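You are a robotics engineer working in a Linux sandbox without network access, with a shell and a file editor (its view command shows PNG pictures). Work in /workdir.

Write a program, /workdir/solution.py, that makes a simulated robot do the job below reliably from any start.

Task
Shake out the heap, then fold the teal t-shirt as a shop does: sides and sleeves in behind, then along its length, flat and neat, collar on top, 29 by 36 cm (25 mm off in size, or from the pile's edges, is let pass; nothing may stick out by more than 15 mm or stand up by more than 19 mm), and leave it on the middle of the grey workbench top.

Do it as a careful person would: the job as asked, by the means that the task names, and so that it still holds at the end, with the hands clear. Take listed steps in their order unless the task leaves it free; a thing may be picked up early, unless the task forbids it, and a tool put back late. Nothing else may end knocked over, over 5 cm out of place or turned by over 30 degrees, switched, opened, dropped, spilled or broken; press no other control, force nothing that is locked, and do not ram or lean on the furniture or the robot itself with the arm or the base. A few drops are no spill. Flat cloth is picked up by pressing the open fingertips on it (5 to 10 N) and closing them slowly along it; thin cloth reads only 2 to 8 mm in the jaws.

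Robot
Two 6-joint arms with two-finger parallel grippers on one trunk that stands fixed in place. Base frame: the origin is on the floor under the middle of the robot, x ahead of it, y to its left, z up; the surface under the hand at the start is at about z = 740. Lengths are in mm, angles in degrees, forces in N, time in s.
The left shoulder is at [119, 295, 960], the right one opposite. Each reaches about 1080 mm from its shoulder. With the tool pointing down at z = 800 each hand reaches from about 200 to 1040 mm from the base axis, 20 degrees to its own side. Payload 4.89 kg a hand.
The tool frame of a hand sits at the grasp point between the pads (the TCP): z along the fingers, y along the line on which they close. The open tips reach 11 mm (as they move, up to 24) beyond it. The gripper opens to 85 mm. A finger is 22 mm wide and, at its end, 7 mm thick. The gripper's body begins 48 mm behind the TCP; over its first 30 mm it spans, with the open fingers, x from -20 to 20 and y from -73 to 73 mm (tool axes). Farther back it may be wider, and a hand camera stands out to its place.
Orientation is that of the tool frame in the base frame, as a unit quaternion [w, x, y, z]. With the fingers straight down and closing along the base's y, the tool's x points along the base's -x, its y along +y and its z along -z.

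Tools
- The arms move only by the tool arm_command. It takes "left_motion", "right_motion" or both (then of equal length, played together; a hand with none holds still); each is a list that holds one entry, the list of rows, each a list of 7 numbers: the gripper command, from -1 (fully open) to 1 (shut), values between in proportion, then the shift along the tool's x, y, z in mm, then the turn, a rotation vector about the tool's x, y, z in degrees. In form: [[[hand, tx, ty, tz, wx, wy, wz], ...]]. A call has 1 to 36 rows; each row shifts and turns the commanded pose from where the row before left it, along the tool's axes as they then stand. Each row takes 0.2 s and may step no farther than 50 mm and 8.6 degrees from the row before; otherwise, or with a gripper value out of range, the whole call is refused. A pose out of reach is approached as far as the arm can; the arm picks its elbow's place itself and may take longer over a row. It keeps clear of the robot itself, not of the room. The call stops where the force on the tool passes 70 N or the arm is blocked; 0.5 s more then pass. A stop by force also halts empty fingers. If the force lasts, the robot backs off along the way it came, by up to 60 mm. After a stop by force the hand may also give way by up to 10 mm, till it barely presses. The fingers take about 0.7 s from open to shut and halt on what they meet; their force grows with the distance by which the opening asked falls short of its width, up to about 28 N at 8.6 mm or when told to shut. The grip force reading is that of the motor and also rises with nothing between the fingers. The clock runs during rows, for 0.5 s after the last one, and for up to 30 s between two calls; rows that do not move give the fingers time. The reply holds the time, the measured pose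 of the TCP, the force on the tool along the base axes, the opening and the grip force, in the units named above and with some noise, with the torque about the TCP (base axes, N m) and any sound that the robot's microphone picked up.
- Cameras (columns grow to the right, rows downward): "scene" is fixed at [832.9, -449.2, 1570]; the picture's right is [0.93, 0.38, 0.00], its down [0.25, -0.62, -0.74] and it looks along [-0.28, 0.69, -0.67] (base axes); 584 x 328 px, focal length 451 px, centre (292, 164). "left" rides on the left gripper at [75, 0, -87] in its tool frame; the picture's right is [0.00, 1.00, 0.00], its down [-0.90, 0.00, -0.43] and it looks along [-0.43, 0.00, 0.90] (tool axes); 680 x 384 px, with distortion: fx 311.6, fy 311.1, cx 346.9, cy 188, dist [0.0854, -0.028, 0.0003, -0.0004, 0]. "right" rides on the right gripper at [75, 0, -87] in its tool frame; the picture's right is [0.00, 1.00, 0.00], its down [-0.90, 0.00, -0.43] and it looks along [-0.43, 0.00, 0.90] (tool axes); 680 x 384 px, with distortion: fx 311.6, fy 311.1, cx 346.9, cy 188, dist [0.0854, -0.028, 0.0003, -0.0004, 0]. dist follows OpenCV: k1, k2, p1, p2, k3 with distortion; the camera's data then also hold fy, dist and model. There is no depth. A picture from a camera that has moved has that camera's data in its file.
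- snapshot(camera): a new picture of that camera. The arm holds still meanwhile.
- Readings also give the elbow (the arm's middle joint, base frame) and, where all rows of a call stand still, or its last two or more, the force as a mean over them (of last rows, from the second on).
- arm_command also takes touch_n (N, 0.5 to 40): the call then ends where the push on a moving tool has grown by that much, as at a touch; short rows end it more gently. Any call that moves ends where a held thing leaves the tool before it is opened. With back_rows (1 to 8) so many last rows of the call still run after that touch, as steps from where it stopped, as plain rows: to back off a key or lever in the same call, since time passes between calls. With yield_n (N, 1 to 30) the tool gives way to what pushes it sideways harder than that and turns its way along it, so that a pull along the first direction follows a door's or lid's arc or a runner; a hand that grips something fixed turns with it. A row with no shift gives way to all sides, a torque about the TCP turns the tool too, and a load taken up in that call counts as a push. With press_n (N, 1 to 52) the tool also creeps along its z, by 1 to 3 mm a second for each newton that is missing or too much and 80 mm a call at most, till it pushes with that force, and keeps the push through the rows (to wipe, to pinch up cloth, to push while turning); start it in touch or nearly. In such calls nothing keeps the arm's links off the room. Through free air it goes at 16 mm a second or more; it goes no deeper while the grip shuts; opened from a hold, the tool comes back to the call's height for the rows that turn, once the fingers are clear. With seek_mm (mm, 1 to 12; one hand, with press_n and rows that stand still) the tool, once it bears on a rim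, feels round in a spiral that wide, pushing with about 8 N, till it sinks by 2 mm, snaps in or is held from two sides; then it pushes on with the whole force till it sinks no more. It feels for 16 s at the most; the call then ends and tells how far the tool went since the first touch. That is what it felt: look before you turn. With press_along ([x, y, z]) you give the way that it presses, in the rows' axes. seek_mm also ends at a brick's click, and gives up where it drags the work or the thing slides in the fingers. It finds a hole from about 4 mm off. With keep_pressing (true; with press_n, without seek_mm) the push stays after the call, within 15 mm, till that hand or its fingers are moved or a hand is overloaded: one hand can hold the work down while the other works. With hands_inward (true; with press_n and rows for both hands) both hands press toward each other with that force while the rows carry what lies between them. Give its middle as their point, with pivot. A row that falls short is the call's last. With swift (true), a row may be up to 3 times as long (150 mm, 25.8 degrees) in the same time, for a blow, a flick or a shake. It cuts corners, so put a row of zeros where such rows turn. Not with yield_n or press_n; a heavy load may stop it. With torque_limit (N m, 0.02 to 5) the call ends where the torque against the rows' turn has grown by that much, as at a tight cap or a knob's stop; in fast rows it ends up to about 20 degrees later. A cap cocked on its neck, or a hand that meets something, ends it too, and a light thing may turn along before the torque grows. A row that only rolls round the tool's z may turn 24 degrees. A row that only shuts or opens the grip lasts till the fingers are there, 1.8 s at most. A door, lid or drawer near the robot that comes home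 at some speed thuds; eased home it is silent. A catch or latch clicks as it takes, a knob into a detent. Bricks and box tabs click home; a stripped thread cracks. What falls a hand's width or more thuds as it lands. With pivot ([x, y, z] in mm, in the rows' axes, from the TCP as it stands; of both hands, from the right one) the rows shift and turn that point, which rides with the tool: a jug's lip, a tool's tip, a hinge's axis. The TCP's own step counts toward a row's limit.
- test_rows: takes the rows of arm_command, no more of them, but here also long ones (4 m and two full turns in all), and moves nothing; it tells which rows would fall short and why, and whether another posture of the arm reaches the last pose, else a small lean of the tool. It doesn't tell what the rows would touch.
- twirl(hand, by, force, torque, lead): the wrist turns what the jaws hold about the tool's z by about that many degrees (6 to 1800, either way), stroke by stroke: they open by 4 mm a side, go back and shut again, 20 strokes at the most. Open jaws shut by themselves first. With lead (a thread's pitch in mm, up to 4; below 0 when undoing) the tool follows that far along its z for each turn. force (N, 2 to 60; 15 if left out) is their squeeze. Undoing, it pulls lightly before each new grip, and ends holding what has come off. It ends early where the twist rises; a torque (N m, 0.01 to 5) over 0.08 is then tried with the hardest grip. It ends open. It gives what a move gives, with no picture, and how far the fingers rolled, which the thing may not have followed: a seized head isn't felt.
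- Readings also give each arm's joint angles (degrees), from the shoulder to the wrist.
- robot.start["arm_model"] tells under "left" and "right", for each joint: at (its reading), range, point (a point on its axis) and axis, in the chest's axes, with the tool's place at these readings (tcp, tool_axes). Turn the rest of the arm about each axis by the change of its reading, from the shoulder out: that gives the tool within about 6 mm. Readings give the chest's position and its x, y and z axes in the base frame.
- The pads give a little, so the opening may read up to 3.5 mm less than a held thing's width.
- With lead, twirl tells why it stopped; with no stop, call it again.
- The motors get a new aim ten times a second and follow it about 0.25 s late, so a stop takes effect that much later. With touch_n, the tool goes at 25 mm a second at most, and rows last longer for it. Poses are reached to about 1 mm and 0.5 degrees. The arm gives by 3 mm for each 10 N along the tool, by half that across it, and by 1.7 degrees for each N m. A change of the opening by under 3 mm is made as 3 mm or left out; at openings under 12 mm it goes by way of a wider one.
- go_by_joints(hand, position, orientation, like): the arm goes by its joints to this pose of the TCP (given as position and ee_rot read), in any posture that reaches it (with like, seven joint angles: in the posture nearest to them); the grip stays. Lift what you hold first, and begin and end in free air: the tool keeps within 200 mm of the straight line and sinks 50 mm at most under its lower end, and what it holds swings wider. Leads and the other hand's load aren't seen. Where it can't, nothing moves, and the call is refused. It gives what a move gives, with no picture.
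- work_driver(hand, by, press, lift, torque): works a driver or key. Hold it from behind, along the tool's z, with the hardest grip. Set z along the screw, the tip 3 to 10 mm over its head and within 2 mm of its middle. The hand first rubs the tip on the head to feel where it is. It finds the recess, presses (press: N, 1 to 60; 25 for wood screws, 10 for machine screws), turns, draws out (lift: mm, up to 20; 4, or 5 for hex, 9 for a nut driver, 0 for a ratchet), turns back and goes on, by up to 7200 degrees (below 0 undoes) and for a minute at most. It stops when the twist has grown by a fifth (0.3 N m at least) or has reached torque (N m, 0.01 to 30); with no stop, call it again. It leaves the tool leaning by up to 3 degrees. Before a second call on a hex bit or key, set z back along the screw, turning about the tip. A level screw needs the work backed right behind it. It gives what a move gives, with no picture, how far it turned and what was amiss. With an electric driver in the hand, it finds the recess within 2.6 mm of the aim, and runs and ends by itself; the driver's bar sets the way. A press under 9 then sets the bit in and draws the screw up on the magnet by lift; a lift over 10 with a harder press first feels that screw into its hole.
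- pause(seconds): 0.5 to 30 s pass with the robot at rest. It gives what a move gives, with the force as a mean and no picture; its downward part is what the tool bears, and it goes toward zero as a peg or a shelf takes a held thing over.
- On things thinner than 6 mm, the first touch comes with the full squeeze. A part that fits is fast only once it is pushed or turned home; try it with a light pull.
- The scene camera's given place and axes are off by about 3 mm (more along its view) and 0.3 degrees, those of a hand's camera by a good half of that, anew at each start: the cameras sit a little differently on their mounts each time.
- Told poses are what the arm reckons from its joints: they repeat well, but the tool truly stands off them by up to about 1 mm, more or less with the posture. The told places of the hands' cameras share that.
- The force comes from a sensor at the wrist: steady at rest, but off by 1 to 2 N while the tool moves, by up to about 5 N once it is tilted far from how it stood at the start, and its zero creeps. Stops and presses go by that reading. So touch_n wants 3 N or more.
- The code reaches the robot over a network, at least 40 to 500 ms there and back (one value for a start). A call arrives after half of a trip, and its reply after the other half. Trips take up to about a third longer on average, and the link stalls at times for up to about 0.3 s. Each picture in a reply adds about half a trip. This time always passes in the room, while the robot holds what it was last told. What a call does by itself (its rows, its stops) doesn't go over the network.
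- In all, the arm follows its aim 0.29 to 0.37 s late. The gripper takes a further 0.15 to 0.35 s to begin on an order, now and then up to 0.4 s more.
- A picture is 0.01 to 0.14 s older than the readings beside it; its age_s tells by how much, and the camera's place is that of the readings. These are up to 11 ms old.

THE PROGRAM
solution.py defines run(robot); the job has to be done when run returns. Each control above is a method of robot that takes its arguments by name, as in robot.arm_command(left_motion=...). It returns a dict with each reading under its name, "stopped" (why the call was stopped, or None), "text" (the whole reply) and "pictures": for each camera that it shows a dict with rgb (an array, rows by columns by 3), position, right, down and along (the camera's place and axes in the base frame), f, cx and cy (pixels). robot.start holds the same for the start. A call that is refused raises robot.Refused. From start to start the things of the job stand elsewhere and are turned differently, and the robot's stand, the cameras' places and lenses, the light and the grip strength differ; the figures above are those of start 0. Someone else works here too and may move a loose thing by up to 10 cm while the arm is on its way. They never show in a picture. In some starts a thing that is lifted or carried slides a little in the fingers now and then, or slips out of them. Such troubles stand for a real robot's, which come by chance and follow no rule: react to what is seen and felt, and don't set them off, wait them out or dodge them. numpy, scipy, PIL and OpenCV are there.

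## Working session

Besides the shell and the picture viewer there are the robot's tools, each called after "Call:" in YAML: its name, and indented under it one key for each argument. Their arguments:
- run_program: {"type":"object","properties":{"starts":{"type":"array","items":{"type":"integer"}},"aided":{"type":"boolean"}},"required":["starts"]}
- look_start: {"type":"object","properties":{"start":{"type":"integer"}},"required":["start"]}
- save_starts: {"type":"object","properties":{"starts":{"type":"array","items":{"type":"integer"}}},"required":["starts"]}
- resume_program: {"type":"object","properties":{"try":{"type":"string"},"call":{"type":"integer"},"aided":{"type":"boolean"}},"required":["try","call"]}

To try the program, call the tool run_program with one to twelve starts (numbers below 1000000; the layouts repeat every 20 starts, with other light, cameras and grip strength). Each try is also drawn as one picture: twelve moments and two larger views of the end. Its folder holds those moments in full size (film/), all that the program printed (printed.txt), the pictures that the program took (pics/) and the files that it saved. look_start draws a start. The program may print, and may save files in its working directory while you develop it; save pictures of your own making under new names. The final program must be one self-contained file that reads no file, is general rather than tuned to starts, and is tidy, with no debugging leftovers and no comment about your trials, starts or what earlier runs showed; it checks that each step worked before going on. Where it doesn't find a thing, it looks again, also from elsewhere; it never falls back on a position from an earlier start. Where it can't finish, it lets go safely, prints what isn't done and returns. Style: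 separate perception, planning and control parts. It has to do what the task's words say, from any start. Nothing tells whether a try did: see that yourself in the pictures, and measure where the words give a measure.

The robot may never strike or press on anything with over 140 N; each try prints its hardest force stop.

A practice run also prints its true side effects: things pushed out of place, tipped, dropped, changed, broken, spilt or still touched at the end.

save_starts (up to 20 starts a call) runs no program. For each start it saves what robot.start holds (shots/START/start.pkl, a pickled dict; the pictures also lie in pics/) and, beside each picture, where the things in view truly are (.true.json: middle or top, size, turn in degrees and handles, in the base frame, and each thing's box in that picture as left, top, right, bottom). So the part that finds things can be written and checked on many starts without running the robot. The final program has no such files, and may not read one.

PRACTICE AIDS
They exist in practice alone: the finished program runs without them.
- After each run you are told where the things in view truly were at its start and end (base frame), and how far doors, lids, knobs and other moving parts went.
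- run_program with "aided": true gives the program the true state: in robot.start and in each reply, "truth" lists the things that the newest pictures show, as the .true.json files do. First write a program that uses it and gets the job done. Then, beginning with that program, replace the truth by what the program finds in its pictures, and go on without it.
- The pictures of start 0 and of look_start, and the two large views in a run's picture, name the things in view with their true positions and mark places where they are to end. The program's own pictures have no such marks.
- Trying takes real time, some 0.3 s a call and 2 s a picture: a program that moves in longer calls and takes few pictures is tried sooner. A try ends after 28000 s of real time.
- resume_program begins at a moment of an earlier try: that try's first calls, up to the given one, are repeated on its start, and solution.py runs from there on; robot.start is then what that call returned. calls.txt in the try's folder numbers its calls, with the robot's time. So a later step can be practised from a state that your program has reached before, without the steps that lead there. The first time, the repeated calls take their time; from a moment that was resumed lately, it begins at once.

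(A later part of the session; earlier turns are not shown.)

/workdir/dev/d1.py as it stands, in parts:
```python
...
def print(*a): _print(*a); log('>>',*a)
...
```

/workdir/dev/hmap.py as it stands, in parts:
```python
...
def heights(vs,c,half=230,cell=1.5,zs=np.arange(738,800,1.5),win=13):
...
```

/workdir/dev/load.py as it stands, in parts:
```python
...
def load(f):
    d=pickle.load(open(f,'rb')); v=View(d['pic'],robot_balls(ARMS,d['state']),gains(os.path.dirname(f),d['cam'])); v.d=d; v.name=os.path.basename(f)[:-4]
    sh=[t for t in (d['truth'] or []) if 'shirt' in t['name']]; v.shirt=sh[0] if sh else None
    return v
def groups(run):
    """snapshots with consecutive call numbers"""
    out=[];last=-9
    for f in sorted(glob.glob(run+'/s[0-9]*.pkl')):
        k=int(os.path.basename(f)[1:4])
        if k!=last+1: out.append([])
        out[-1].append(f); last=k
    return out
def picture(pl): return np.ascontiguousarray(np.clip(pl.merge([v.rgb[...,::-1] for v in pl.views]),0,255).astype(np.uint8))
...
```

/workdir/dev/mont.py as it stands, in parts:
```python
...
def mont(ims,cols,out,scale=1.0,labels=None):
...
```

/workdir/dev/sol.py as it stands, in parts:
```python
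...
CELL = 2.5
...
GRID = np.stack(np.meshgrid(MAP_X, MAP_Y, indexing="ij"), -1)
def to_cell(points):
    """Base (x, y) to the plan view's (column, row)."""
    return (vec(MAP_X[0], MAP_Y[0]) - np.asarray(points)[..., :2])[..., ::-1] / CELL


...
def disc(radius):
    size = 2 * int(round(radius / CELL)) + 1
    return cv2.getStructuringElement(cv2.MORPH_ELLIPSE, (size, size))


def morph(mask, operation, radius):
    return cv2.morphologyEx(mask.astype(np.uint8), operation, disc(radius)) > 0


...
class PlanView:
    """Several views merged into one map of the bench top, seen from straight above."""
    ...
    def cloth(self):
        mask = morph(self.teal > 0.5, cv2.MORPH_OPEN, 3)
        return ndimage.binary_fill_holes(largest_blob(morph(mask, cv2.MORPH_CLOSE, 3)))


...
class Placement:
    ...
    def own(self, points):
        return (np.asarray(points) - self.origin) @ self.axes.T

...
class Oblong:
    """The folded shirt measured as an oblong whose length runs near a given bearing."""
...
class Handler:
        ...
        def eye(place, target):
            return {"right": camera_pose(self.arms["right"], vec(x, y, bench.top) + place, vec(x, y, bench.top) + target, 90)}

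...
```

```bash
cd /workdir/dev; cat > t21.py <<'E'
import re,glob,sys
pat=re.compile(r'([LR]) \[(-?\d+), (-?\d+), (-?\d+)\] F\[(.*?)\] w([\d.-]+) g(-?\d+)')
tot=0;weak=[];lost=[]
for f in sorted(glob.glob('/workdir/runs/0[12]*/log.txt')):
    run=f.split('/')[-2]
    if int(run[:3])<14: continue
    seq={'L':None,'R':None}; step=''
    for ln in open(f):
        if ln.startswith('>> '): step=ln[3:22].strip()
        if not ln.startswith('  #'): continue
        n=ln.split()[0]
        for h,x,y,z,F,w,g in pat.findall(ln):
            w=float(w);g=int(g)
            if w<12:
                if seq[h] is None: seq[h]=[run,h,n,step,[]]
                seq[h][4].append((w,g,int(z)))
            elif seq[h]:
                s=seq[h]; seq[h]=None; tot+=1
                if min(a[0] for a in s[4])<1.5: lost.append(s)
                elif s[4][0][1]<12: weak.append(s)
print(tot,len(weak),len(lost))
for s in weak: print('weak',*s[:4],' '.join('%.1f/%d'%a[:2] for a in s[4][:7]))
for s in lost: print('LOST',*s[:4],' '.join('%.1f/%d@%d'%a for a in s[4][:7]))
E
python t21.py | cut -c1-170
```

```text
322 92 6
weak 014_start16 L #3  6.8/10 4.6/30
weak 016_start16 L #3  4.6/8 4.2/8 4.2/7
weak 017_start16 R #3  4.9/8 4.6/6
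weak 019_start0 L #15 Shaking the shirt o 6.7/8 6.7/8 6.7/7 6.7/6 6.7/6 6.7/7 6.7/7
weak 019_start0 L #33 Spreading the shirt 5.2/5 5.2/3 4.8/3 5.2/3 4.0/27 4.0/28
weak 019_start0 L #68 Laying the shirt ou 4.0/8 4.0/7 4.0/8 4.0/7 4.0/7
weak 019_start0 R #68 Laying the shirt ou 6.3/4 4.8/5 4.8/4 4.4/4 4.4/4
weak 019_start0 L #80 Folding the second 4.4/7 4.0/11 4.0/11
weak 019_start1 L #43 Laying the shirt ou 4.8/7 3.6/42 3.6/43 3.6/43 3.6/43
weak 019_start1 R #43 Laying the shirt ou 5.6/6 3.6/43 3.6/43 3.6/43 3.2/43
weak 019_start1 L #74 Tucking the hem end 4.4/10 3.2/43 3.2/43
weak 019_start1 L #84 Folding along the l 7.6/5 6.0/12 6.0/12
weak 019_start14 R #43 Laying the shirt ou 4.4/7 4.8/5 4.4/5 4.4/5 4.4/5
weak 019_start2 L #32 Spreading the shirt 4.4/3 4.4/5 4.4/5 4.8/6 4.4/4 4.4/4 2.7/35
weak 019_start2 L #53 Shaking the shirt o 5.4/5 5.1/8 5.1/7 4.8/7 4.8/7 5.1/7 5.1/7
weak 019_start2 L #71 Laying the shirt ou 4.8/8 4.8/5 4.4/5 4.8/5 5.1/7 5.1/7
weak 019_start2 L #84 Laying the shirt ou 4.1/11 3.1/35 3.1/34 3.1/35 3.1/35
weak 019_start2 R #84 Laying the shirt ou 6.1/4 4.4/6 4.4/6 4.4/5 4.4/6
weak 019_start2 L #96 Folding the second 4.1/9 5.1/4 5.1/3
weak 019_start3 R #33 Shaking the shirt o 6.0/4 3.6/36 3.6/36 3.6/36 2.9/36
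weak 019_start3 R #56 Spreading the shirt 4.3/10 3.6/36 3.6/36 3.6/36 3.6/36
weak 019_start3 L #80 Laying the shirt ou 2.9/10 2.4/36 2.4/36 2.4/36 2.4/36
weak 019_start3 R #103 Spreading the shirt 5.2/5 5.5/4 3.6/36 3.6/36 3.1/36
weak 019_start3 L #115 Laying the shirt ou 6.0/5 5.2/6 5.2/5 5.2/6 5.2/6
weak 019_start3 L #127 Laying the shirt ou 4.0/11 3.1/35 3.1/36 3.1/36 3.1/36
weak 019_start4 L #14 Shaking the shirt o 4.8/6 4.4/6 4.8/6 4.4/5 4.4/5 4.4/6 4.4/6
weak 019_start4 R #44 Laying the shirt ou 4.4/6 3.3/43 3.3/44 3.3/44 3.3/43
weak 019_start4 L #56 Laying the shirt ou 4.8/8 4.8/6 4.4/4 4.4/5 4.4/4
weak 019_start4 R #68 Laying the shirt ou 5.9/5 3.3/44 3.3/44 3.3/44 3.3/44
weak 019_start4 L #80 Laying the shirt ou 4.4/9 3.7/44 3.7/44 3.7/44 3.3/44
weak 019_start4 R #103 Laying the shirt ou 5.2/6 4.4/9 4.1/10 4.1/10 4.1/10
weak 019_start4 R #115 Laying the shirt ou 4.1/7 3.3/44 3.3/44 3.3/44 3.3/44
weak 020_start10 L #7 Shaking the shirt o 7.0/5 4.5/42 3.8/42 3.5/42
weak 020_start10 L #16 Shaking the shirt o 7.0/10 6.7/12 6.4/11 6.1/8 6.1/9 6.1/8 6.1/8
weak 020_start10 L #45 Laying the shirt ou 4.8/7 4.8/6 4.8/6 4.8/6 4.5/5
weak 020_start10 R #68 Folding the second 4.5/5 3.8/13 3.5/12
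weak 020_start10 L #78 Tucking the hem end 6.1/4 3.5/42 3.5/42
weak 020_start10 L #88 Folding along the l 8.3/5 3.8/42 3.8/42
weak 020_start12 R #37 Shaking the shirt o 2.9/6 2.4/22 2.4/22 2.4/22 1.9/22
weak 020_start12 R #49 Laying the shirt ou 4.8/6 4.3/7 4.3/7 4.3/7 4.1/7
weak 020_start12 R #72 Laying the shirt ou 4.3/7 4.8/4 4.8/3 4.3/2 4.3/3 4.3/3 4.3/2
weak 020_start12 L #134 Laying the shirt ou 4.1/7 4.1/6 4.1/5 4.1/5 4.1/5
weak 020_start12 R #146 Laying the shirt ou 6.0/4 4.3/7 4.3/7 4.1/6 4.3/7
weak 020_start5 R #51 Shaking the shirt o 4.8/5 4.3/4 3.1/32 3.1/31 2.9/31
weak 020_start5 L #74 Laying the shirt ou 7.7/3 5.5/4 3.1/32 3.1/32 3.1/32
weak 020_start5 R #74 Laying the shirt ou 4.8/5 4.3/5 4.3/4 4.1/4 4.1/4
weak 020_start5 R #86 Folding the second 4.8/7 4.8/5 4.8/5
weak 020_start5 R #96 Tucking the hem end 5.3/7 4.3/6 4.3/6
weak 020_start6 R #43 Laying the shirt ou 4.5/8 3.5/38 3.5/38 3.5/38 3.5/38
weak 020_start6 L #66 Folding the second 5.2/9 3.8/38 3.8/38
weak 020_start6 R #66 Folding the second 3.8/7 3.1/37 3.1/38
weak 020_start7 L #32 Laying the shirt ou 5.2/3 3.2/26 3.2/27 3.6/27 3.2/27
weak 020_start7 L #55 Laying the shirt ou 4.0/6 4.0/6 4.0/7 4.0/6 4.0/7
weak 020_start7 R #55 Laying the shirt ou 6.4/6 5.2/5 4.8/4 4.8/4 4.8/4
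weak 020_start7 R #78 Folding the second 6.0/5 5.2/5 5.2/4
weak 020_start9 R #20 Shaking the shirt o 4.0/11 5.1/4 2.4/38 2.4/38 2.4/38
weak 020_start9 L #32 Spreading the shirt 3.5/11 3.2/37 3.2/38 3.2/38 3.2/38 3.2/38
weak 020_start9 L #44 Shaking the shirt o 4.5/9 3.5/38 3.2/38 3.2/38
weak 020_start9 L #53 Shaking the shirt o 4.5/5 3.5/38 3.5/38 3.2/37 3.2/38 3.5/38 3.5/37
weak 020_start9 L #71 Laying the shirt ou 4.5/9 3.2/37 3.2/38 3.2/38 3.2/38
weak 020_start9 L #83 Laying the shirt ou 5.6/4 3.2/37 3.2/38 3.2/38 3.2/38
weak 020_start9 R #83 Laying the shirt ou 5.6/3 4.5/10 4.0/9 4.0/9 4.5/10
weak 020_start9 L #95 Folding the second 5.6/3 3.2/38 3.2/38
weak 020_start9 R #95 Folding the second 6.4/4 4.0/10 4.0/10
weak 020_start9 R #105 Tucking the hem end 5.6/6 3.5/38 3.5/38
weak 021_start6 R #4  6.3/7 3.1/38
weak 028_start11 R #23 Shaking the shirt o 4.4/3 3.1/27 3.1/27 3.1/27 3.1/28
weak 028_start11 R #98 Shaking the shirt o 2.3/11 2.1/27 2.1/27 2.1/27 2.1/27 2.1/27
weak 028_start11 L #167 Laying the shirt ou 5.2/6 3.1/27 3.1/27 3.1/27 3.1/27
weak 028_start11 R #167 Laying the shirt ou 2.3/9 2.3/5 2.3/6 2.3/5 2.3/5
weak 028_start11 R #180 Folding the first s 3.1/10 2.3/27 2.3/27 2.3/27 2.3/28
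weak 028_start13 L #44 Folding the first s 4.0/8 3.3/41 3.3/40 3.3/41 3.3/41
weak 028_start13 L #56 Folding the second 4.3/10 3.3/41 3.3/41
weak 028_start13 R #56 Folding the second 5.0/8 5.0/5 4.3/6
weak 028_start14 L #64 Folding the second 5.2/4 4.8/3 4.4/2
weak 028_start14 R #64 Folding the second 4.4/7 5.2/3 5.2/3
weak 028_start17 L #14 Shaking the shirt o 4.8/8 5.2/6 5.2/5 5.2/4 5.2/4 5.2/4 5.2/4
weak 028_start17 R #22 Shaking the shirt o 4.4/8 4.4/8 4.4/7 4.0/7 3.6/5
weak 028_start17 L #34 Spreading the shirt 5.2/6 3.6/34 3.6/33 3.6/34 3.6/34
weak 028_start17 R #34 Spreading the shirt 4.0/6 3.2/34 3.2/34 3.2/34 3.2/34
weak 028_start17 R #68 Laying the shirt ou 4.4/11 4.0/34 4.0/34 4.0/34 4.0/34
weak 028_start17 R #80 Folding the first s 4.0/8 4.0/13 3.6/12 3.6/12 3.6/12
weak 028_start17 L #103 Folding the first s 5.2/6 4.4/10 4.4/10 4.4/10 4.0/10
weak 028_start17 R #103 Folding the first s 4.0/7 3.2/34 3.2/34 3.2/34 3.2/34
weak 028_start17 L #115 Laying the shirt ou 6.4/6 6.0/5 4.0/34 4.0/34 4.0/33
weak 028_start17 L #138 Laying the shirt ou 4.8/10 5.2/6 5.2/6 4.8/5 5.2/5
weak 028_start17 R #138 Laying the shirt ou 4.8/5 4.4/6 4.4/5 4.4/4 4.4/4
weak 028_start19 L #32 Laying the shirt ou 4.9/4 4.6/4 4.6/4 4.9/5 4.6/4
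weak 028_start19 L #44 Folding the first s 4.6/3 3.0/27 3.0/26 3.0/27 3.0/26
weak 028_start19 R #44 Folding the first s 4.9/5 3.4/27 3.4/27 3.4/27 3.0/27
weak 028_start19 L #56 Folding the second 4.9/7 4.2/27 4.2/26
weak 028_start4 R #42 Laying the shirt ou 4.1/6 3.3/44 3.3/44 3.3/44 3.0/44
LOST 019_start2 R #32 Spreading the shirt 1.7/34@764 1.7/34@1420 1.7/35@1420 0.0/26@1318 0.0/26@1318 0.0/26@1450
LOST 020_start12 L #72 Laying the shirt ou 4.1/6@767 4.8/2@767 4.3/2@1328 0.0/18@1329 0.0/18@1328 0.0/18@1327 0.0/18@1328
LOST 020_start9 R #32 Spreading the shirt 5.6/4@767 5.1/6@767 4.8/5@1418 0.0/31@1418 0.0/30@1418 0.0/31@1451
LOST 028_start11 L #72 Folding the first s 4.4/3@766 4.4/4@766 3.9/3@1326 0.8/2@1326 0.0/22@1328 0.0/22@1390
LOST 028_start11 L #92 Shaking the shirt o 3.1/12@768 2.9/11@1638 2.3/11@1013 2.3/11@1013 2.3/11@1421 0.0/0@1420 0.0/0@1420
LOST 028_start11 R #148 Spreading the shirt 0.0/19@764
```

```bash
cd /workdir; for s in 19 13 14 4; do echo == $s; grep -h 'SHAPE\|HALVE\|^bench\|FAULTS' runs/028_start$s/log.txt | cut -c1-250; grep -A3 'Folding along' runs/028_start$s/log.txt | grep '^pinch' | cut -c1-200; grep '   path' runs/028_start$s/log.txt | tail -1 | cut -c1-330; done; cat shots/0/pics/*scene*.true.json | head -c 1500
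```

```text
== 19
bench [ 284. 1098. -302.  921.] 7.5
SHAPE stage 2 widths [272, 274, 280, 278, 278] span 290 len 681 out 19 angle 90 mid [600. 419.] | true sides [654. 266. 655. 275.] top 763 hem from top [[-66.0, -687.0], [44.0, -670.0]] z [742. 742. 745. 741.]
HALVE shift [64. 78.] pile off middle [-30.  -0.] cpu 0.6
SHAPE stage 3 widths [280, 280, 288, 293, 300] span 302 len 352 out 8 angle 93 mid [660. 266.] | true sides [290. 281. 313. 301.] top 778 hem from top [[-84.0, -33.0], [43.0, -52.0]] z [744. 751. 751. 745.]
FAULTS []
pinch {'left': [689.0, 412.0, 757.0, 0.0, 0.0, 0.0], 'right': [499.0, 412.0, 760.0, 20.0, 0.0, 0.0]}
   path L[-1, 0, 0] R[21, 8, -1]; L[-14, 0, 0] R[36, 29, -10]; L[-10, 16, 1] R[44, 48, -21]; L[0, 16, 0] R[44, 48, -21]; L[-10, 0, 0] R[35, 52, -17]; L[-18, 0, 0] R[40, 28, -11]; L[-5, 0, 0] R[25, 8, -2]; L[0, 0, 0] R[20, 0, 0]; L[0, 0, 0] R[20, 0, 0];
== 13
bench [ 440. 1246. -458.  767.] -107.5
SHAPE stage 2 widths [278, 280, 282, 280, 282] span 284 len 684 out 4 angle 90 mid [707. 352.] | true sides [655. 280. 655. 277.] top 766 hem from top [[-62.0, -682.0], [67.0, -674.0]] z [742. 741. 743. 745.]
HALVE shift [ 60. -11.] pile off middle [-75.   0.] cpu 0.7
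SHAPE stage 3 widths [282, 286, 296, 304, 310] span 312 len 352 out 10 angle 92 mid [763. 108.] | true sides [294. 279. 320. 290.] top 781 hem from top [[-50.0, -23.0], [119.0, -37.0]] z [750. 746. 746. 764.]
FAULTS []
pinch {'left': [799.0, 346.0, 757.0, 0.0, 0.0, 0.0], 'right': [609.0, 345.0, 760.0, 20.0, 0.0, 0.0]}
   path L[0, 0, 0] R[21, 8, -1]; L[-14, 0, 0] R[36, 22, -8]; L[-9, -16, -1] R[42, 37, -16]; L[1, -8, 0] R[42, 37, -16]; L[1, 0, 0] R[40, 28, -12]; L[-9, -8, 0] R[39, 14, -6]; L[-5, -8, 0] R[26, 1, 0]; L[1, -8, 0] R[20, 1, 0]; L[1, -8, 0] R[20, 1, 0];
== 14
bench [ 394. 1200. -296.  923.] 90.0
SHAPE stage 2 widths [282, 282, 282, 278, 282] span 286 len 678 out 12 angle 89 mid [604. 487.] | true sides [663. 277. 651. 277.] top 765 hem from top [[-64.0, -678.0], [52.0, -675.0]] z [742. 741. 745. 743.]
HALVE shift [77. 22.] pile off middle [-120.    6.] cpu 0.3
SHAPE stage 3 widths [286, 284, 298, 302, 296] span 302 len 348 out 5 angle 90 mid [670. 275.] | true sides [310. 278. 311. 276.] top 790 hem from top [[-69.0, -42.0], [88.0, -51.0]] z [755. 746. 745. 745.]
FAULTS []
pinch {'left': [695.0, 476.0, 757.0, 0.0, -0.0, -1.0], 'right': [502.0, 474.0, 761.0, 31.0, 17.0, 29.0]}
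   path L[-1, 0, -1] R[32, 24, 27]; L[-14, 0, -1] R[48, 37, 21]; L[-10, 0, -1] R[63, 57, 1]; L[0, 8, -1] R[63, 57, 1]; L[0, 0, -1] R[58, 49, 10]; L[-18, 0, -1] R[51, 30, 25]; L[-5, 0, -1] R[36, 18, 30]; L[0, 0, -1] R[31, 17, 29]; L[0, 0, -1] R[31, 17, 29];
== 4
bench [ 428. 1241. -346.  873.] 15.0
SHAPE stage 2 widths [276, 276, 270, 260, 266] span 286 len 683 out 9 angle 88 mid [618. 419.] | true sides [657. 260. 645. 275.] top 762 hem from top [[-19.0, -682.0], [44.0, -670.0]] z [742. 741. 746. 741.]
HALVE shift [151.  13.] pile off middle [-75. -18.] cpu 0.4
SHAPE stage 3 widths [260, 266, 282, 316, 334] span 340 len 355 out 35 angle 86 mid [770. 205.] | true sides [300. 250. 289. 324.] top 792 hem from top [[-76.0, -41.0], [162.0, -66.0]] z [744. 762. 746. 744.]
FAULTS ['its width', 'its edges']
pinch {'left': [706.0, 410.0, 757.0, 0.0, -0.0, -2.0], 'right': [514.0, 415.0, 761.0, 28.0, -1.0, -2.0]}
   path L[-1, 0, -2] R[30, 7, -4]; L[-14, 1, -2] R[46, 25, -15]; L[0, 0, -2] R[43, 36, -18]; L[14, 0, -2] R[51, 32, -22]; L[14, 0, -2] R[48, 17, -12]; L[0, 0, -2] R[47, 5, -5]; L[-5, 0, -2] R[34, -1, -2]; L[0, 0, -2] R[28, 0, -2]; L[0, 0, -2] R[28, 0, -2];
{"time_s": 0.0, "things": [{"name": "teal t-shirt", "centre": [592.0, 276.0, 786.0], "corners": [[637.0, 159.0, 750.0], [679.0, 362.0, 808.0], [497.0, 377.0, 755.0], [511.0, 181.0, 745.0]], "top_z": 881.0, "own_corners": [[494.0, 319.0, 742.0], [525.0, 300.0, 741.0], [495.0, 237.0, 770.0], [496.0, 250.0, 744.0]], "lies_open": 0.12, "neck": [650.0, 255.0, 819.0], "box": [267, 152, 362, 248]}, {"name": "washing basket", "centre": [801.0, -118.0, 775.0], "size": [300.0, 232.0, 70.0], "yaw": -173.0, "tilt": 0, "foot_top_z": [740.0, 810.0], "box": [273, 299, 406, 328]}]}
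```

```bash
cd /workdir; ls -d runs/02[1-9]*; cat dev/x2.py | head -60; for d in runs/02[1-7]*; do echo == $d; grep -h 'RESULT\|VARIANT\|^TEST' $d/log.txt | cut -c1-260; done | head -60
```

```text
runs/021_start6
runs/022_start6
runs/023_start6
runs/024_start6
runs/025_start6
runs/026_start6
runs/027_start6
runs/028_start11
runs/028_start13
runs/028_start14
runs/028_start17
runs/028_start19
runs/028_start4
def next_case():
    lines=open('/workdir/dev/queue.txt').read().strip().split('\n')
    open('/workdir/dev/queue.txt','w').write('\n'.join(lines[1:])+'\n')
    return eval('dict(%s)'%lines[0])
def saved_views(run,names,arms,gains):
    out=[]
    for n in names:
        d=pickle.load(open('/workdir/runs/%s/%s.pkl'%(run,n),'rb')); out.append(View(d['pic'],robot_balls(arms,d['state']),gains[d['cam']]))
    return out
def restore(s,run):
    *e,things,s.rig.gains=pickle.load(open('/workdir/runs/%s/bench.pkl'%run,'rb')); s.bench=Bench(*e); s.bench.things=things; s.handler=Handler(s.rig,s.bench)
def single(s,strip,C):
    v=strip.top-C.get('top',346); H=C.get('H',350); e=C.get('e',0); g=C.get('go',0); up,dn=C.get('up',45),C.get('down',45); back=C.get('back',370)
    steps=[(0,35,0,35),(0.2*g,110,e,up),(0.7*g,0.75*H,e,up),(g,H,e,up),(g+50,H-25,e,dn),(g+200,170,e,dn),(g+back-50,60,e*0.5,dn),(g+back-15,30,0,35),(g+back,24,C.get('e_end',0),20)]
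    s.handler.fold(across_spots(strip,v,C.get('g',85)),-strip.place.up,steps,C.get('toe',0),near_yaw=0,most_skew=60)
_cp=carry_poses
def carry_poses(*a):
    p=_cp(*a)
    for q in p or []: log('   path',{h:r.round().astype(int).tolist() for h,r in q.items()},round(clearance(a[0],q)))
    return p
def run(robot):
    C=next_case(); globals().update({k:v for k,v in C.items() if k.isupper() and len(k)>1}); log(C)
    s=Dev(Logged(robot)); restore(s,'020_start6'); s.stage=STRIP
    Rig.travel.__defaults__=(PINCH_OPENING,)
    p0=Handler.pinch
    def p1(h,spots,aside=(),**c):
        p0(h,spots,aside,**c); rig=h.rig
        if C.get('wait'): rig.move({**rig.poses(),'rows':C['wait']})
        if C.get('probe'): rig.move(pace(all_raised(rig.poses(),25),12))
    Handler.pinch=p1
    if not C.get('regrip'): s.rig.grip=lambda hand: 99
    strip=Oblong(Layout(PlanView(saved_views('020_start6',['s071_left','s072_right','s073_scene'],s.rig.arms,s.rig.gains),750),s.bench).mask,90)
    if C['mode']=='T12':
        s.handler.tuck_hem(strip); s.stage=TUCKED; s.look(); s.handler.turn_lower_half(s.shape)
    else: globals()[C['mode']](s,strip,C)
    s.stage=PILE; s.look()
    print(C,s.line); open('/workdir/dev/results.txt','a').write('%s %s %s\n'%(os.getcwd().split('/')[-1],C,s.line))
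    if C.get('inspect'): s.inspect()
== runs/021_start6
== runs/022_start6
== runs/023_start6
== runs/024_start6
== runs/025_start6
== runs/026_start6
== runs/027_start6
```

```bash
cd /workdir/dev; cat parts/c_bench.py; cat hmap.py; python - <<'E'
import json,glob
for s in range(20):
    f=glob.glob('/workdir/shots/%d/pics/*.true.json'%s); T={}
    for g in f:
        for t in json.load(open(g))['things']: T[t['name']]=t
    print(s,[(k[:7],t['centre'],t.get('size'),t.get('yaw')) for k,t in T.items() if 'shirt' not in k])
E
```

```text
# =============================================================================
# Perception: the bench and what else stands on it
# =============================================================================

class Bench:
    """The bench top: its edges in the base frame, its height, and the part that is free."""

    def __init__(self, near, far, right, left, top):
        self.near, self.far, self.right, self.left, self.top = near, far, right, left, top
        self.middle = vec(near + far, right + left) / 2
        self.things = np.zeros((0, 2))

    def area(self, margin=0.0):
        return ((GRID[..., 0] > self.near + margin) & (GRID[..., 0] < self.far - margin)
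                & (GRID[..., 1] > self.right + margin) & (GRID[..., 1] < self.left - margin))

    def free_from(self):
        """The y at which the free part of the top begins."""
        return self.things[:, 1].max(initial=self.middle[1] - 330)

    def note_things(self, things):
        """Take these outline points for the things on the bench, if they now stand farther in than was known."""
        if things[:, 1].max(initial=-np.inf) > self.free_from() + 30:
            self.things = things

    def is_free(self, point):
        return self.near < point[0] < self.far and self.free_from() < point[1] < self.left


def colour_steps(plan, axis):
    """How sharply the colour changes along one axis of the plan view; nan where nothing is seen."""
    total, weights = 0, 0
    for view, (pixels, weight) in zip(plan.views, plan.layers):
        flat = cv2.GaussianBlur(cv2.remap(np.log(view.rgb + 8), pixels, None, cv2.INTER_LINEAR), (0, 0), 1.2)
        change = np.roll(flat, 3, axis) - np.roll(flat, -3, axis)
        shade = change.mean(-1, keepdims=True)
        usable = morph(weight > 1e-4, cv2.MORPH_ERODE, 15) * (1.0 if view.on_hand else 0.3)
        total = total + usable * (0.5 * np.abs(shade[..., 0]) + 2 * np.linalg.norm(change - shade, axis=-1))
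        weights = weights + usable
    return np.where(weights > 0, total / np.maximum(weights, 1e-6), np.nan)


def find_bench(plan, inside):
    """The bench round this point of it, by the first long straight edge to each side; None if one is unseen."""
    def edge(steps, places, across, band, start, way):
        lines = steps[:, (across > band[0]) & (across < band[1])]
        enough = np.isfinite(lines).sum(1) > 40
        strength = np.zeros(len(places))
        strength[enough] = np.nanpercentile(lines[enough], 35, axis=1)
        order = np.argsort(way * places)
        order = order[way * (places[order] - start) > 200]
        hits = np.flatnonzero(strength[order] > 0.13)
        if not len(hits):
            return None
        close = order[hits[0]:hits[0] + 8]
        return float(np.average(places[close], weights=np.maximum(strength[close] - strength[close].max() / 2, 0)))

    along_x, along_y = colour_steps(plan, 0), colour_steps(plan, 1).T
    band = (inside[1] - 250, inside[1] + 500)
    near, far = (edge(along_x, MAP_X, MAP_Y, band, inside[0], way) for way in (-1, 1))
    if near is None or far is None:
        return None
    right, left = (edge(along_y, MAP_Y, MAP_X, (near + 20, far - 20), inside[1], way) for way in (-1, 1))
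    return None if right is None or left is None else Bench(near, far, right, left, plan.height)


def find_things(views, bench):
    """Outline points of whatever else stands on the bench, to the right of the shirt."""
    plan = PlanView([view for view in views if view.on_hand], bench.top + 35)
    steps = np.fmax(colour_steps(plan, 0), colour_steps(plan, 1))
    shirt = morph(plan.teal > 0.25, cv2.MORPH_DILATE, 40)
    edges = (np.nan_to_num(steps) > 0.11) & bench.area(45) & ~shirt & (GRID[..., 1] < bench.middle[1] - 100)
    count, labels, stats, _ = cv2.connectedComponentsWithStats(edges.astype(np.uint8))
    long = [i for i in range(1, count) if max(stats[i, 2:4]) * CELL > 110]
    return GRID[np.isin(labels, long)][::5]
"""hmap.py out files... (groups separated by ,) : plane sweep height map of the pile"""
from load import *
def heights(vs,c,half=230,cell=1.5,zs=np.arange(738,800,1.5),win=13):
    ax=np.arange(half,-half,-cell); G=np.stack(np.meshgrid(c[0]+ax,c[1]+ax,indexing='ij'),-1)
    gray=[np.log(v.rgb.mean(-1)+5) for v in vs]; cost=[]; col=[]
    for z in zs:
        P=np.dstack([G,np.full(G.shape[:2],z)]); F=[];W=[]
        for v,g in zip(vs,gray):
            px=v.project(P); f=cv2.remap(g,px,None,cv2.INTER_CUBIC); f=cv2.GaussianBlur(f,(0,0),1.0)-cv2.GaussianBlur(f,(0,0),6)
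            F.append(f/np.sqrt(cv2.GaussianBlur(f*f,(0,0),win/2)+2e-5)); W.append(cv2.remap(v.free.astype(np.float32),px,None,cv2.INTER_LINEAR))
        s=sum(F[i]*F[j]*W[i]*W[j] for i in range(len(F)) for j in range(i)); n=sum(W[i]*W[j] for i in range(len(F)) for j in range(i))
        cost.append(cv2.GaussianBlur(s,(0,0),win/2)/(cv2.GaussianBlur(n,(0,0),win/2)+0.1))
    cost=ndimage.gaussian_filter1d(np.array(cost),1,axis=0); H=zs[cost.argmax(0)]
    P=np.dstack([G,ndimage.median_filter(H,9)]); px=vs[0].project(P)
    return G,H,cost.max(0),cv2.remap(vs[0].rgb,px,None,cv2.INTER_LINEAR),cv2.remap(vs[0].tealness().astype(np.float32),px,None,cv2.INTER_LINEAR)>0.5
if __name__=='__main__':
    ims=[]
    for g in ' '.join(sys.argv[2:]).split(','):
        vs=[load(f) for f in g.split()]; sh=vs[0].shirt; G,H,q,rgb,m=heights(vs,sh['centre'])
        im=cv2.applyColorMap(np.clip((H-740)*255/50,0,255).astype(np.uint8),cv2.COLORMAP_JET); im[~m]=0; im[q<0.25]//=3
        print(sh['top_z'],np.percentile(H[m&(q>0.25)]-740,[5,25,50,75,95,99]))
        ims+=[np.clip(rgb[...,::-1]*1.4,0,255).astype(np.uint8),im]
    mont(ims[::2]+ims[1::2],len(ims)//2,sys.argv[1],1.5)
0 [('washing', [801.0, -118.0, 775.0], [300.0, 232.0, 70.0], -173.0)]
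1 [('washing', [735.0, -160.0, 775.0], [300.0, 232.0, 70.0], 178.0)]
2 [('washing', [647.0, -302.0, 775.0], [300.0, 232.0, 70.0], 173.0)]
3 [('washing', [716.0, -173.0, 775.0], [300.0, 232.0, 70.0], 154.0)]
4 [('washing', [851.0, -168.0, 775.0], [300.0, 232.0, 70.0], -159.0)]
5 []
6 [('washing', [839.0, -122.0, 775.0], [300.0, 232.0, 70.0], -157.0)]
7 [('washing', [781.0, -268.0, 775.0], [300.0, 232.0, 70.0], -165.0)]
8 []
9 [('washing', [863.0, -173.0, 775.0], [300.0, 232.0, 70.0], -171.0)]
10 []
11 [('washing', [864.0, -186.0, 775.0], [300.0, 232.0, 70.0], 166.0)]
12 [('washing', [758.0, -111.0, 775.0], [300.0, 232.0, 70.0], 176.0)]
13 [('washing', [757.0, -261.0, 775.0], [300.0, 232.0, 70.0], 180.0)]
14 [('washing', [722.0, -97.0, 775.0], [300.0, 232.0, 70.0], 160.0)]
15 [('washing', [918.0, -127.0, 775.0], [300.0, 232.0, 70.0], -177.0)]
16 [('washing', [707.0, -123.0, 775.0], [300.0, 232.0, 70.0], 161.0)]
17 [('washing', [898.0, -130.0, 775.0], [300.0, 232.0, 70.0], -180.0)]
18 [('washing', [636.0, -240.0, 775.0], [300.0, 232.0, 70.0], -172.0)]
19 [('washing', [707.0, -155.0, 775.0], [300.0, 232.0, 70.0], -172.0)]
```

```bash
cd /workdir/dev; cut -c1-290 results.txt | tail -32; cat pile.py; python pile.py /tmp/p.png 028_start19 028_start13 028_start14 028_start4 2>&1 | tail -2
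```

```text
012_start16 {'u': 105, 'up': 130, 'down': 130, 'skew': 45, 'press': 1} | widths [306, 323, 340, 360, 378] len 351 mid [697. 283.] | true sides [381. 313. 286. 296.] top 786 hem 333
012_start16 {'u': 105, 'up': 130, 'down': 130, 'skew': 45, 'press': 1} | widths [306, 320, 341, 359, 380] len 346 mid [698. 285.] | true sides [384. 313. 292. 294.] top 782 hem 335
013_start16 {'u': 75, 'up': 130, 'down': 130, 'skew': 45} | widths [290, 298, 312, 324, 332] len 346 mid [704. 282.] | true sides [302. 327. 315. 287.] top 786 hem 247
014_start16 {'u': 75, 'up': 45, 'down': 45, 'skew': 45} | widths [292, 300, 310, 328, 332] len 350 mid [704. 278.] | true sides [302. 336. 306. 286.] top 789 hem 227
015_start16 {'u': 55, 'tilt': 0} | widths [260, 276, 314, 302, 304] len 348 mid [656. 277.] | true sides [312. 314. 293. 234.] top 787 hem 165
016_start16 {'u': 0, 'single': 1, 'tilt': 0, 'peek': 1} | widths [192, 221, 249, 258, 246] len 310 mid [664. 249.] | true sides [256. 256. 126. 339.] top 810 hem 176
017_start16 {'u': 90, 'tilt': 0, 'e': -20} | widths [270, 282, 298, 322, 330] len 348 mid [648. 280.] | true sides [294. 315. 302. 257.] top 783 hem 164
021_start6 {'mode': 'single', 'g': 85, 'e': -10} stage 5 widths [268, 296, 316, 320, 322] len 345 out 9 angle 94 mid [578. 249.] | true sides [281. 249. 305. 325.] top 789 hem from top [[-104.0, -38.0], [101.0, -20.0]] z [742. 743. 748. 749.]
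022_start6 {'mode': 'single', 'g': 85, 'e': -6, 'PINCH_OPENING': 65, 'wait': 3, 'probe': 1} stage 5 widths [274, 290, 304, 319, 328] len 354 out 32 angle 94 mid [578. 244.] | true sides [289. 256. 299. 315.] top 791 hem from top [[-109.0, -44.0], [94.0, -17.0]] z [752. 751. 745. 747.]
023_start6 {'mode': 'single', 'g': 85, 'e': -6, 'PINCH_OPENING': 65} stage 5 widths [272, 282, 294, 310, 320] len 351 out 14 angle 93 mid [583. 245.] | true sides [291. 259. 297. 316.] top 785 hem from top [[-111.0, -22.0], [82.0, -12.0]] z [751. 745. 745. 746.]
024_start6 {'mode': 'single', 'g': 85, 'e': -6, 'PINCH_OPENING': 65, 'toe': 12} stage 5 widths [264, 268, 280, 290, 292] len 350 out 9 angle 94 mid [587. 243.] | true sides [308. 256. 297. 282.] top 780 hem from top [[-66.0, -13.0], [85.0, -13.0]] z [745. 745. 745. 756.]
025_start6 {'mode': 'single', 'g': 85, 'e': -2, 'PINCH_OPENING': 65, 'toe': 22, 'top': 350} stage 5 widths [266, 266, 274, 288, 288] len 354 out 10 angle 96 mid [584. 238.] | true sides [308. 255. 303. 276.] top 780 hem from top [[-64.0, -17.0], [76.0, -27.0]] z [744. 742. 745. 751.]
026_start6 {'mode': 'single', 'g': 100, 'e': -6, 'PINCH_OPENING': 65, 'toe': 22, 'top': 350} stage 5 widths [266, 273, 285, 300, 294] len 355 out 13 angle 96 mid [583. 237.] | true sides [298. 266. 306. 285.] top 783 hem from top [[-107.0, -23.0], [78.0, -26.0]] z [751. 743. 745. 752.]
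027_start6 {'mode': 'single', 'g': 72, 'e': -2, 'PINCH_OPENING': 65, 'toe': 15, 'top': 350} stage 5 widths [274, 276, 274, 288, 291] len 354 out 14 angle 95 mid [581. 238.] | true sides [316. 251. 313. 267.] top 783 hem from top [[-97.0, -41.0], [54.0, -38.0]] z [747. 747. 745. 752.]
"""pile.py out runs... : the last look of each run, left camera and scene camera cropped round the pile"""
from load import *
cols=[]
for run in sys.argv[2:]:
    run,g=(run+':-1').split(':')[:2]
    ims=[]; vs=[load(f) for f in [x for x in groups('/workdir/runs/'+run) if len(x)>=3][int(g)]]
    c=GRID[PlanView(vs,758).cloth()].mean(0); n=int(os.environ.get('PX',390))
    ax=np.linspace(240,-240,n); G=np.stack(np.meshgrid(c[0]+ax,c[1]+ax,indexing='ij'),-1); P=np.dstack([G,np.full((n,n),760)])
    best=max(vs[:2],key=lambda v:cv2.remap(v.free.astype(np.float32),v.project(P),None,cv2.INTER_LINEAR)[n//6:-n//6,n//6:-n//6].mean())
    for v in (best,vs[-1]):
        if v.on_hand: im=cv2.remap(v.rgb,v.project(P),None,cv2.INTER_CUBIC)
        else:
            p=v.project(np.array([*c,760.])).astype(int); r=int(260*v.focal[0]/norm(v.eye-(*c,760)))
            im=cv2.resize(np.pad(v.rgb,((r,r),(r,r),(0,0)))[p[1]:p[1]+2*r,p[0]:p[0]+2*r],(n,n),interpolation=cv2.INTER_CUBIC)
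        im=np.ascontiguousarray(np.clip((im[...,::-1]/np.median(im)*150-30),0,255).astype(np.uint8)); cv2.putText(im,run,(4,14),0,0.5,(0,255,255),1); ims.append(im)
    cols.append(np.vstack(ims))
k=int(os.environ.get('COLS',4)); cols+=[cols[0]*0]*(-len(cols)%k if len(cols)>k else 0)
cv2.imwrite(sys.argv[1],np.vstack([np.hstack(cols[i:i+k]) for i in range(0,len(cols),k)]))
```

```bash
cd /workdir/dev; cat > t22.py <<'E'
from hmap import *
ims=[]
for run in sys.argv[2:]:
    G_=[x for x in groups('/workdir/runs/'+run) if len(x)>=3][-1]; vs=[load(f) for f in G_[:2]]
    sh=vs[0].shirt; t=time.time(); G,H,q,rgb,m=heights(vs,sh['centre'],zs=np.arange(730,812,2.0),win=13)
    im=cv2.applyColorMap(np.clip((H-740)*255/55,0,255).astype(np.uint8),cv2.COLORMAP_JET); im[~m]=0; im[q<0.25]//=3
    print(run,sh['top_z'],np.percentile(H[m&(q>0.25)]-740,[5,25,50,75,95,99,99.7]),(q[m]>0.25).mean().round(2),[v.eye.round() for v in vs],round(time.time()-t,1))
    ims+=[np.clip(rgb[...,::-1]*1.4,0,255).astype(np.uint8),im]
mont(ims[::2]+ims[1::2],len(ims)//2,sys.argv[1],1.0)
E
python t22.py /tmp/h.png 028_start19 028_start13 028_start14 028_start4 024_start6 027_start6
```

```text
028_start19 778.0 [ 6. 22. 28. 34. 46. 70. 70.] 0.99 [array([ 565.,  523., 1399.]), array([ 564.,  111., 1400.])] 0.6
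028_start13 781.0 [-4. 10. 20. 30. 70. 70. 70.] 0.71 [array([ 665.,  365., 1399.]), array([ 669.,  -43., 1399.])] 0.6
028_start14 790.0 [ 8. 28. 34. 42. 62. 70. 70.] 0.95 [array([ 580.,  534., 1400.]), array([ 577.,  125., 1399.])] 0.6
028_start4 792.0 [ 0. 16. 24. 30. 52. 70. 70.] 0.98 [array([ 665.,  459., 1399.]), array([ 665.,   48., 1400.])] 0.6
024_start6 780.0 [-10.  10.  20.  26.  40.  70.  70.] 0.72 [array([ 524.,  670., 1400.]), array([ 524.,  263., 1400.])] 0.6
027_start6 783.0 [-10.   8.  18.  24.  32.  42.  54.] 0.76 [array([ 523.,  671., 1401.]), array([ 524.,  262., 1399.])] 0.6
```

View /tmp/h.png

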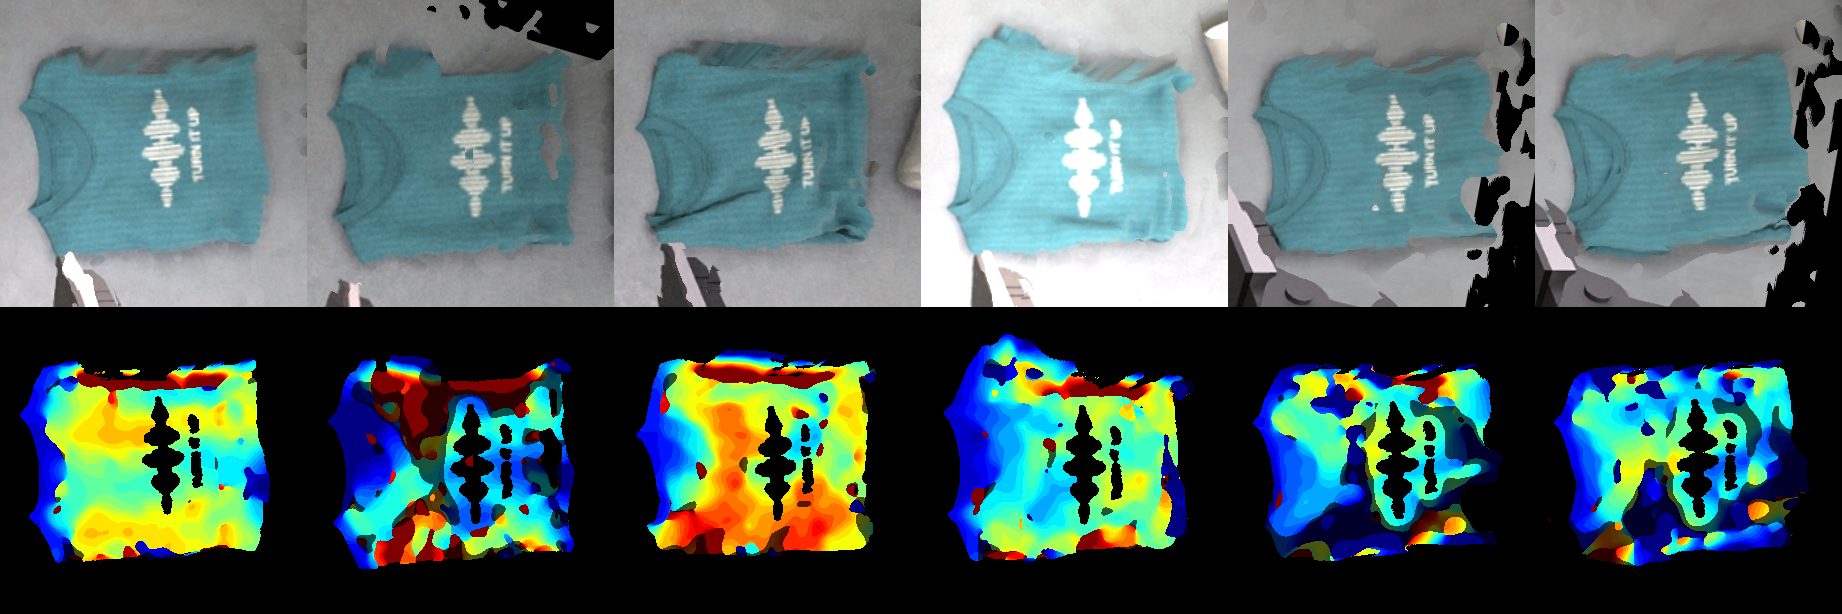

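```bash
cd /workdir/dev; cat > t23.py <<'E'
from load import *
from fitshow import bench_of
ims=[];lab=[]
for run in sys.argv[2:]:
    G_=[x for x in groups('/workdir/runs/'+run) if len(x)>=3][-1]; vs=[load(f) for f in G_]; vs.sort(key=lambda v:not v.on_hand)
    sh=[v.shirt for v in vs if v.shirt]; sh=sh[0] if sh else {'top_z':0}
    pl=PlanView(vs,762); m=pl.cloth(); o=Oblong(m,90)
    def ridges(v):
        g=np.log(cv2.GaussianBlur(v.rgb[...,1],(0,0),0.7)+5); return g
    flat=[cv2.remap(ridges(v),px,None,cv2.INTER_LINEAR) for v,(px,w) in zip(vs,pl.layers) if v.on_hand]
    W=np.array([w for v,(px,w) in zip(vs,pl.layers) if v.on_hand]); best=W.argmax(0)
    bh=np.array([cv2.morphologyEx(f,cv2.MORPH_BLACKHAT,disc(10)) for f in flat]); bh=np.take_along_axis(bh,best[None],0)[0]
    u,v=o.place.own(GRID).transpose(2,0,1)
    white=morph(pl.teal<0.6,cv2.MORPH_DILATE,12)&morph(m,cv2.MORPH_ERODE,30)
    inner=morph(m,cv2.MORPH_ERODE,10)&~white&~(np.hypot(u,(v-o.top)*1.05)<105)&(W.max(0)>1e-3)
    print(run,sh['top_z'],[int(((bh>t)&inner).sum()*CELL**2) for t in (0.1,0.15,0.2,0.3)],'w %.0f span %.0f len %.0f out %.0f'%(o.width,o.span,o.length,o.sticks_out))
    im=picture(pl); im=np.clip(im/np.median(im[m])*130,0,255).astype(np.uint8); im2=im.copy(); im2[~inner]//=2; im2[inner&(bh>0.15)]=(0,0,255)
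    c=to_cell(o.middle).astype(int); ims.append(np.vstack([a[c[1]-80:c[1]+80,c[0]-90:c[0]+90] for a in (im,im2)])); lab.append(run[:3]+'_'+run.split('start')[1]+' %d'%sh['top_z'])
mont(ims,8,sys.argv[1],1.3,lab)
E
python t23.py /tmp/h.png 028_start19 028_start13 028_start14 028_start4 02{1,2,3,4,5,6,7}_start6 020_start{6,10,5,7,9}
```

```text
028_start19 778.0 [25, 0, 0, 0] w 284 span 300 len 351 out 8
028_start13 781.0 [225, 68, 0, 0] w 290 span 310 len 352 out 11
028_start14 790.0 [2706, 1562, 1100, 493] w 288 span 296 len 346 out 5
028_start4 792.0 [975, 431, 143, 0] w 278 span 334 len 354 out 35
021_start6 789.0 [2487, 1531, 687, 68] w 312 span 326 len 338 out 8
022_start6 791.0 [1850, 837, 518, 187] w 298 span 328 len 356 out 26
023_start6 785.0 [1343, 525, 243, 68] w 290 span 317 len 351 out 15
024_start6 780.0 [31, 0, 0, 0] w 276 span 292 len 348 out 8
025_start6 780.0 [62, 0, 0, 0] w 270 span 286 len 353 out 9
026_start6 783.0 [0, 0, 0, 0] w 280 span 298 len 354 out 10
027_start6 783.0 [1093, 800, 581, 331] w 273 span 296 len 353 out 14
020_start6 766.0 [368, 150, 50, 0] w 258 span 270 len 671 out 9
020_start10 791.0 [18, 0, 0, 0] w 314 span 354 len 352 out 23
020_start5 790.0 [50, 0, 0, 0] w 310 span 332 len 346 out 11
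020_start7 782.0 [393, 31, 0, 0] w 296 span 310 len 342 out 8
020_start9 792.0 [856, 293, 43, 0] w 285 span 306 len 351 out 13
```

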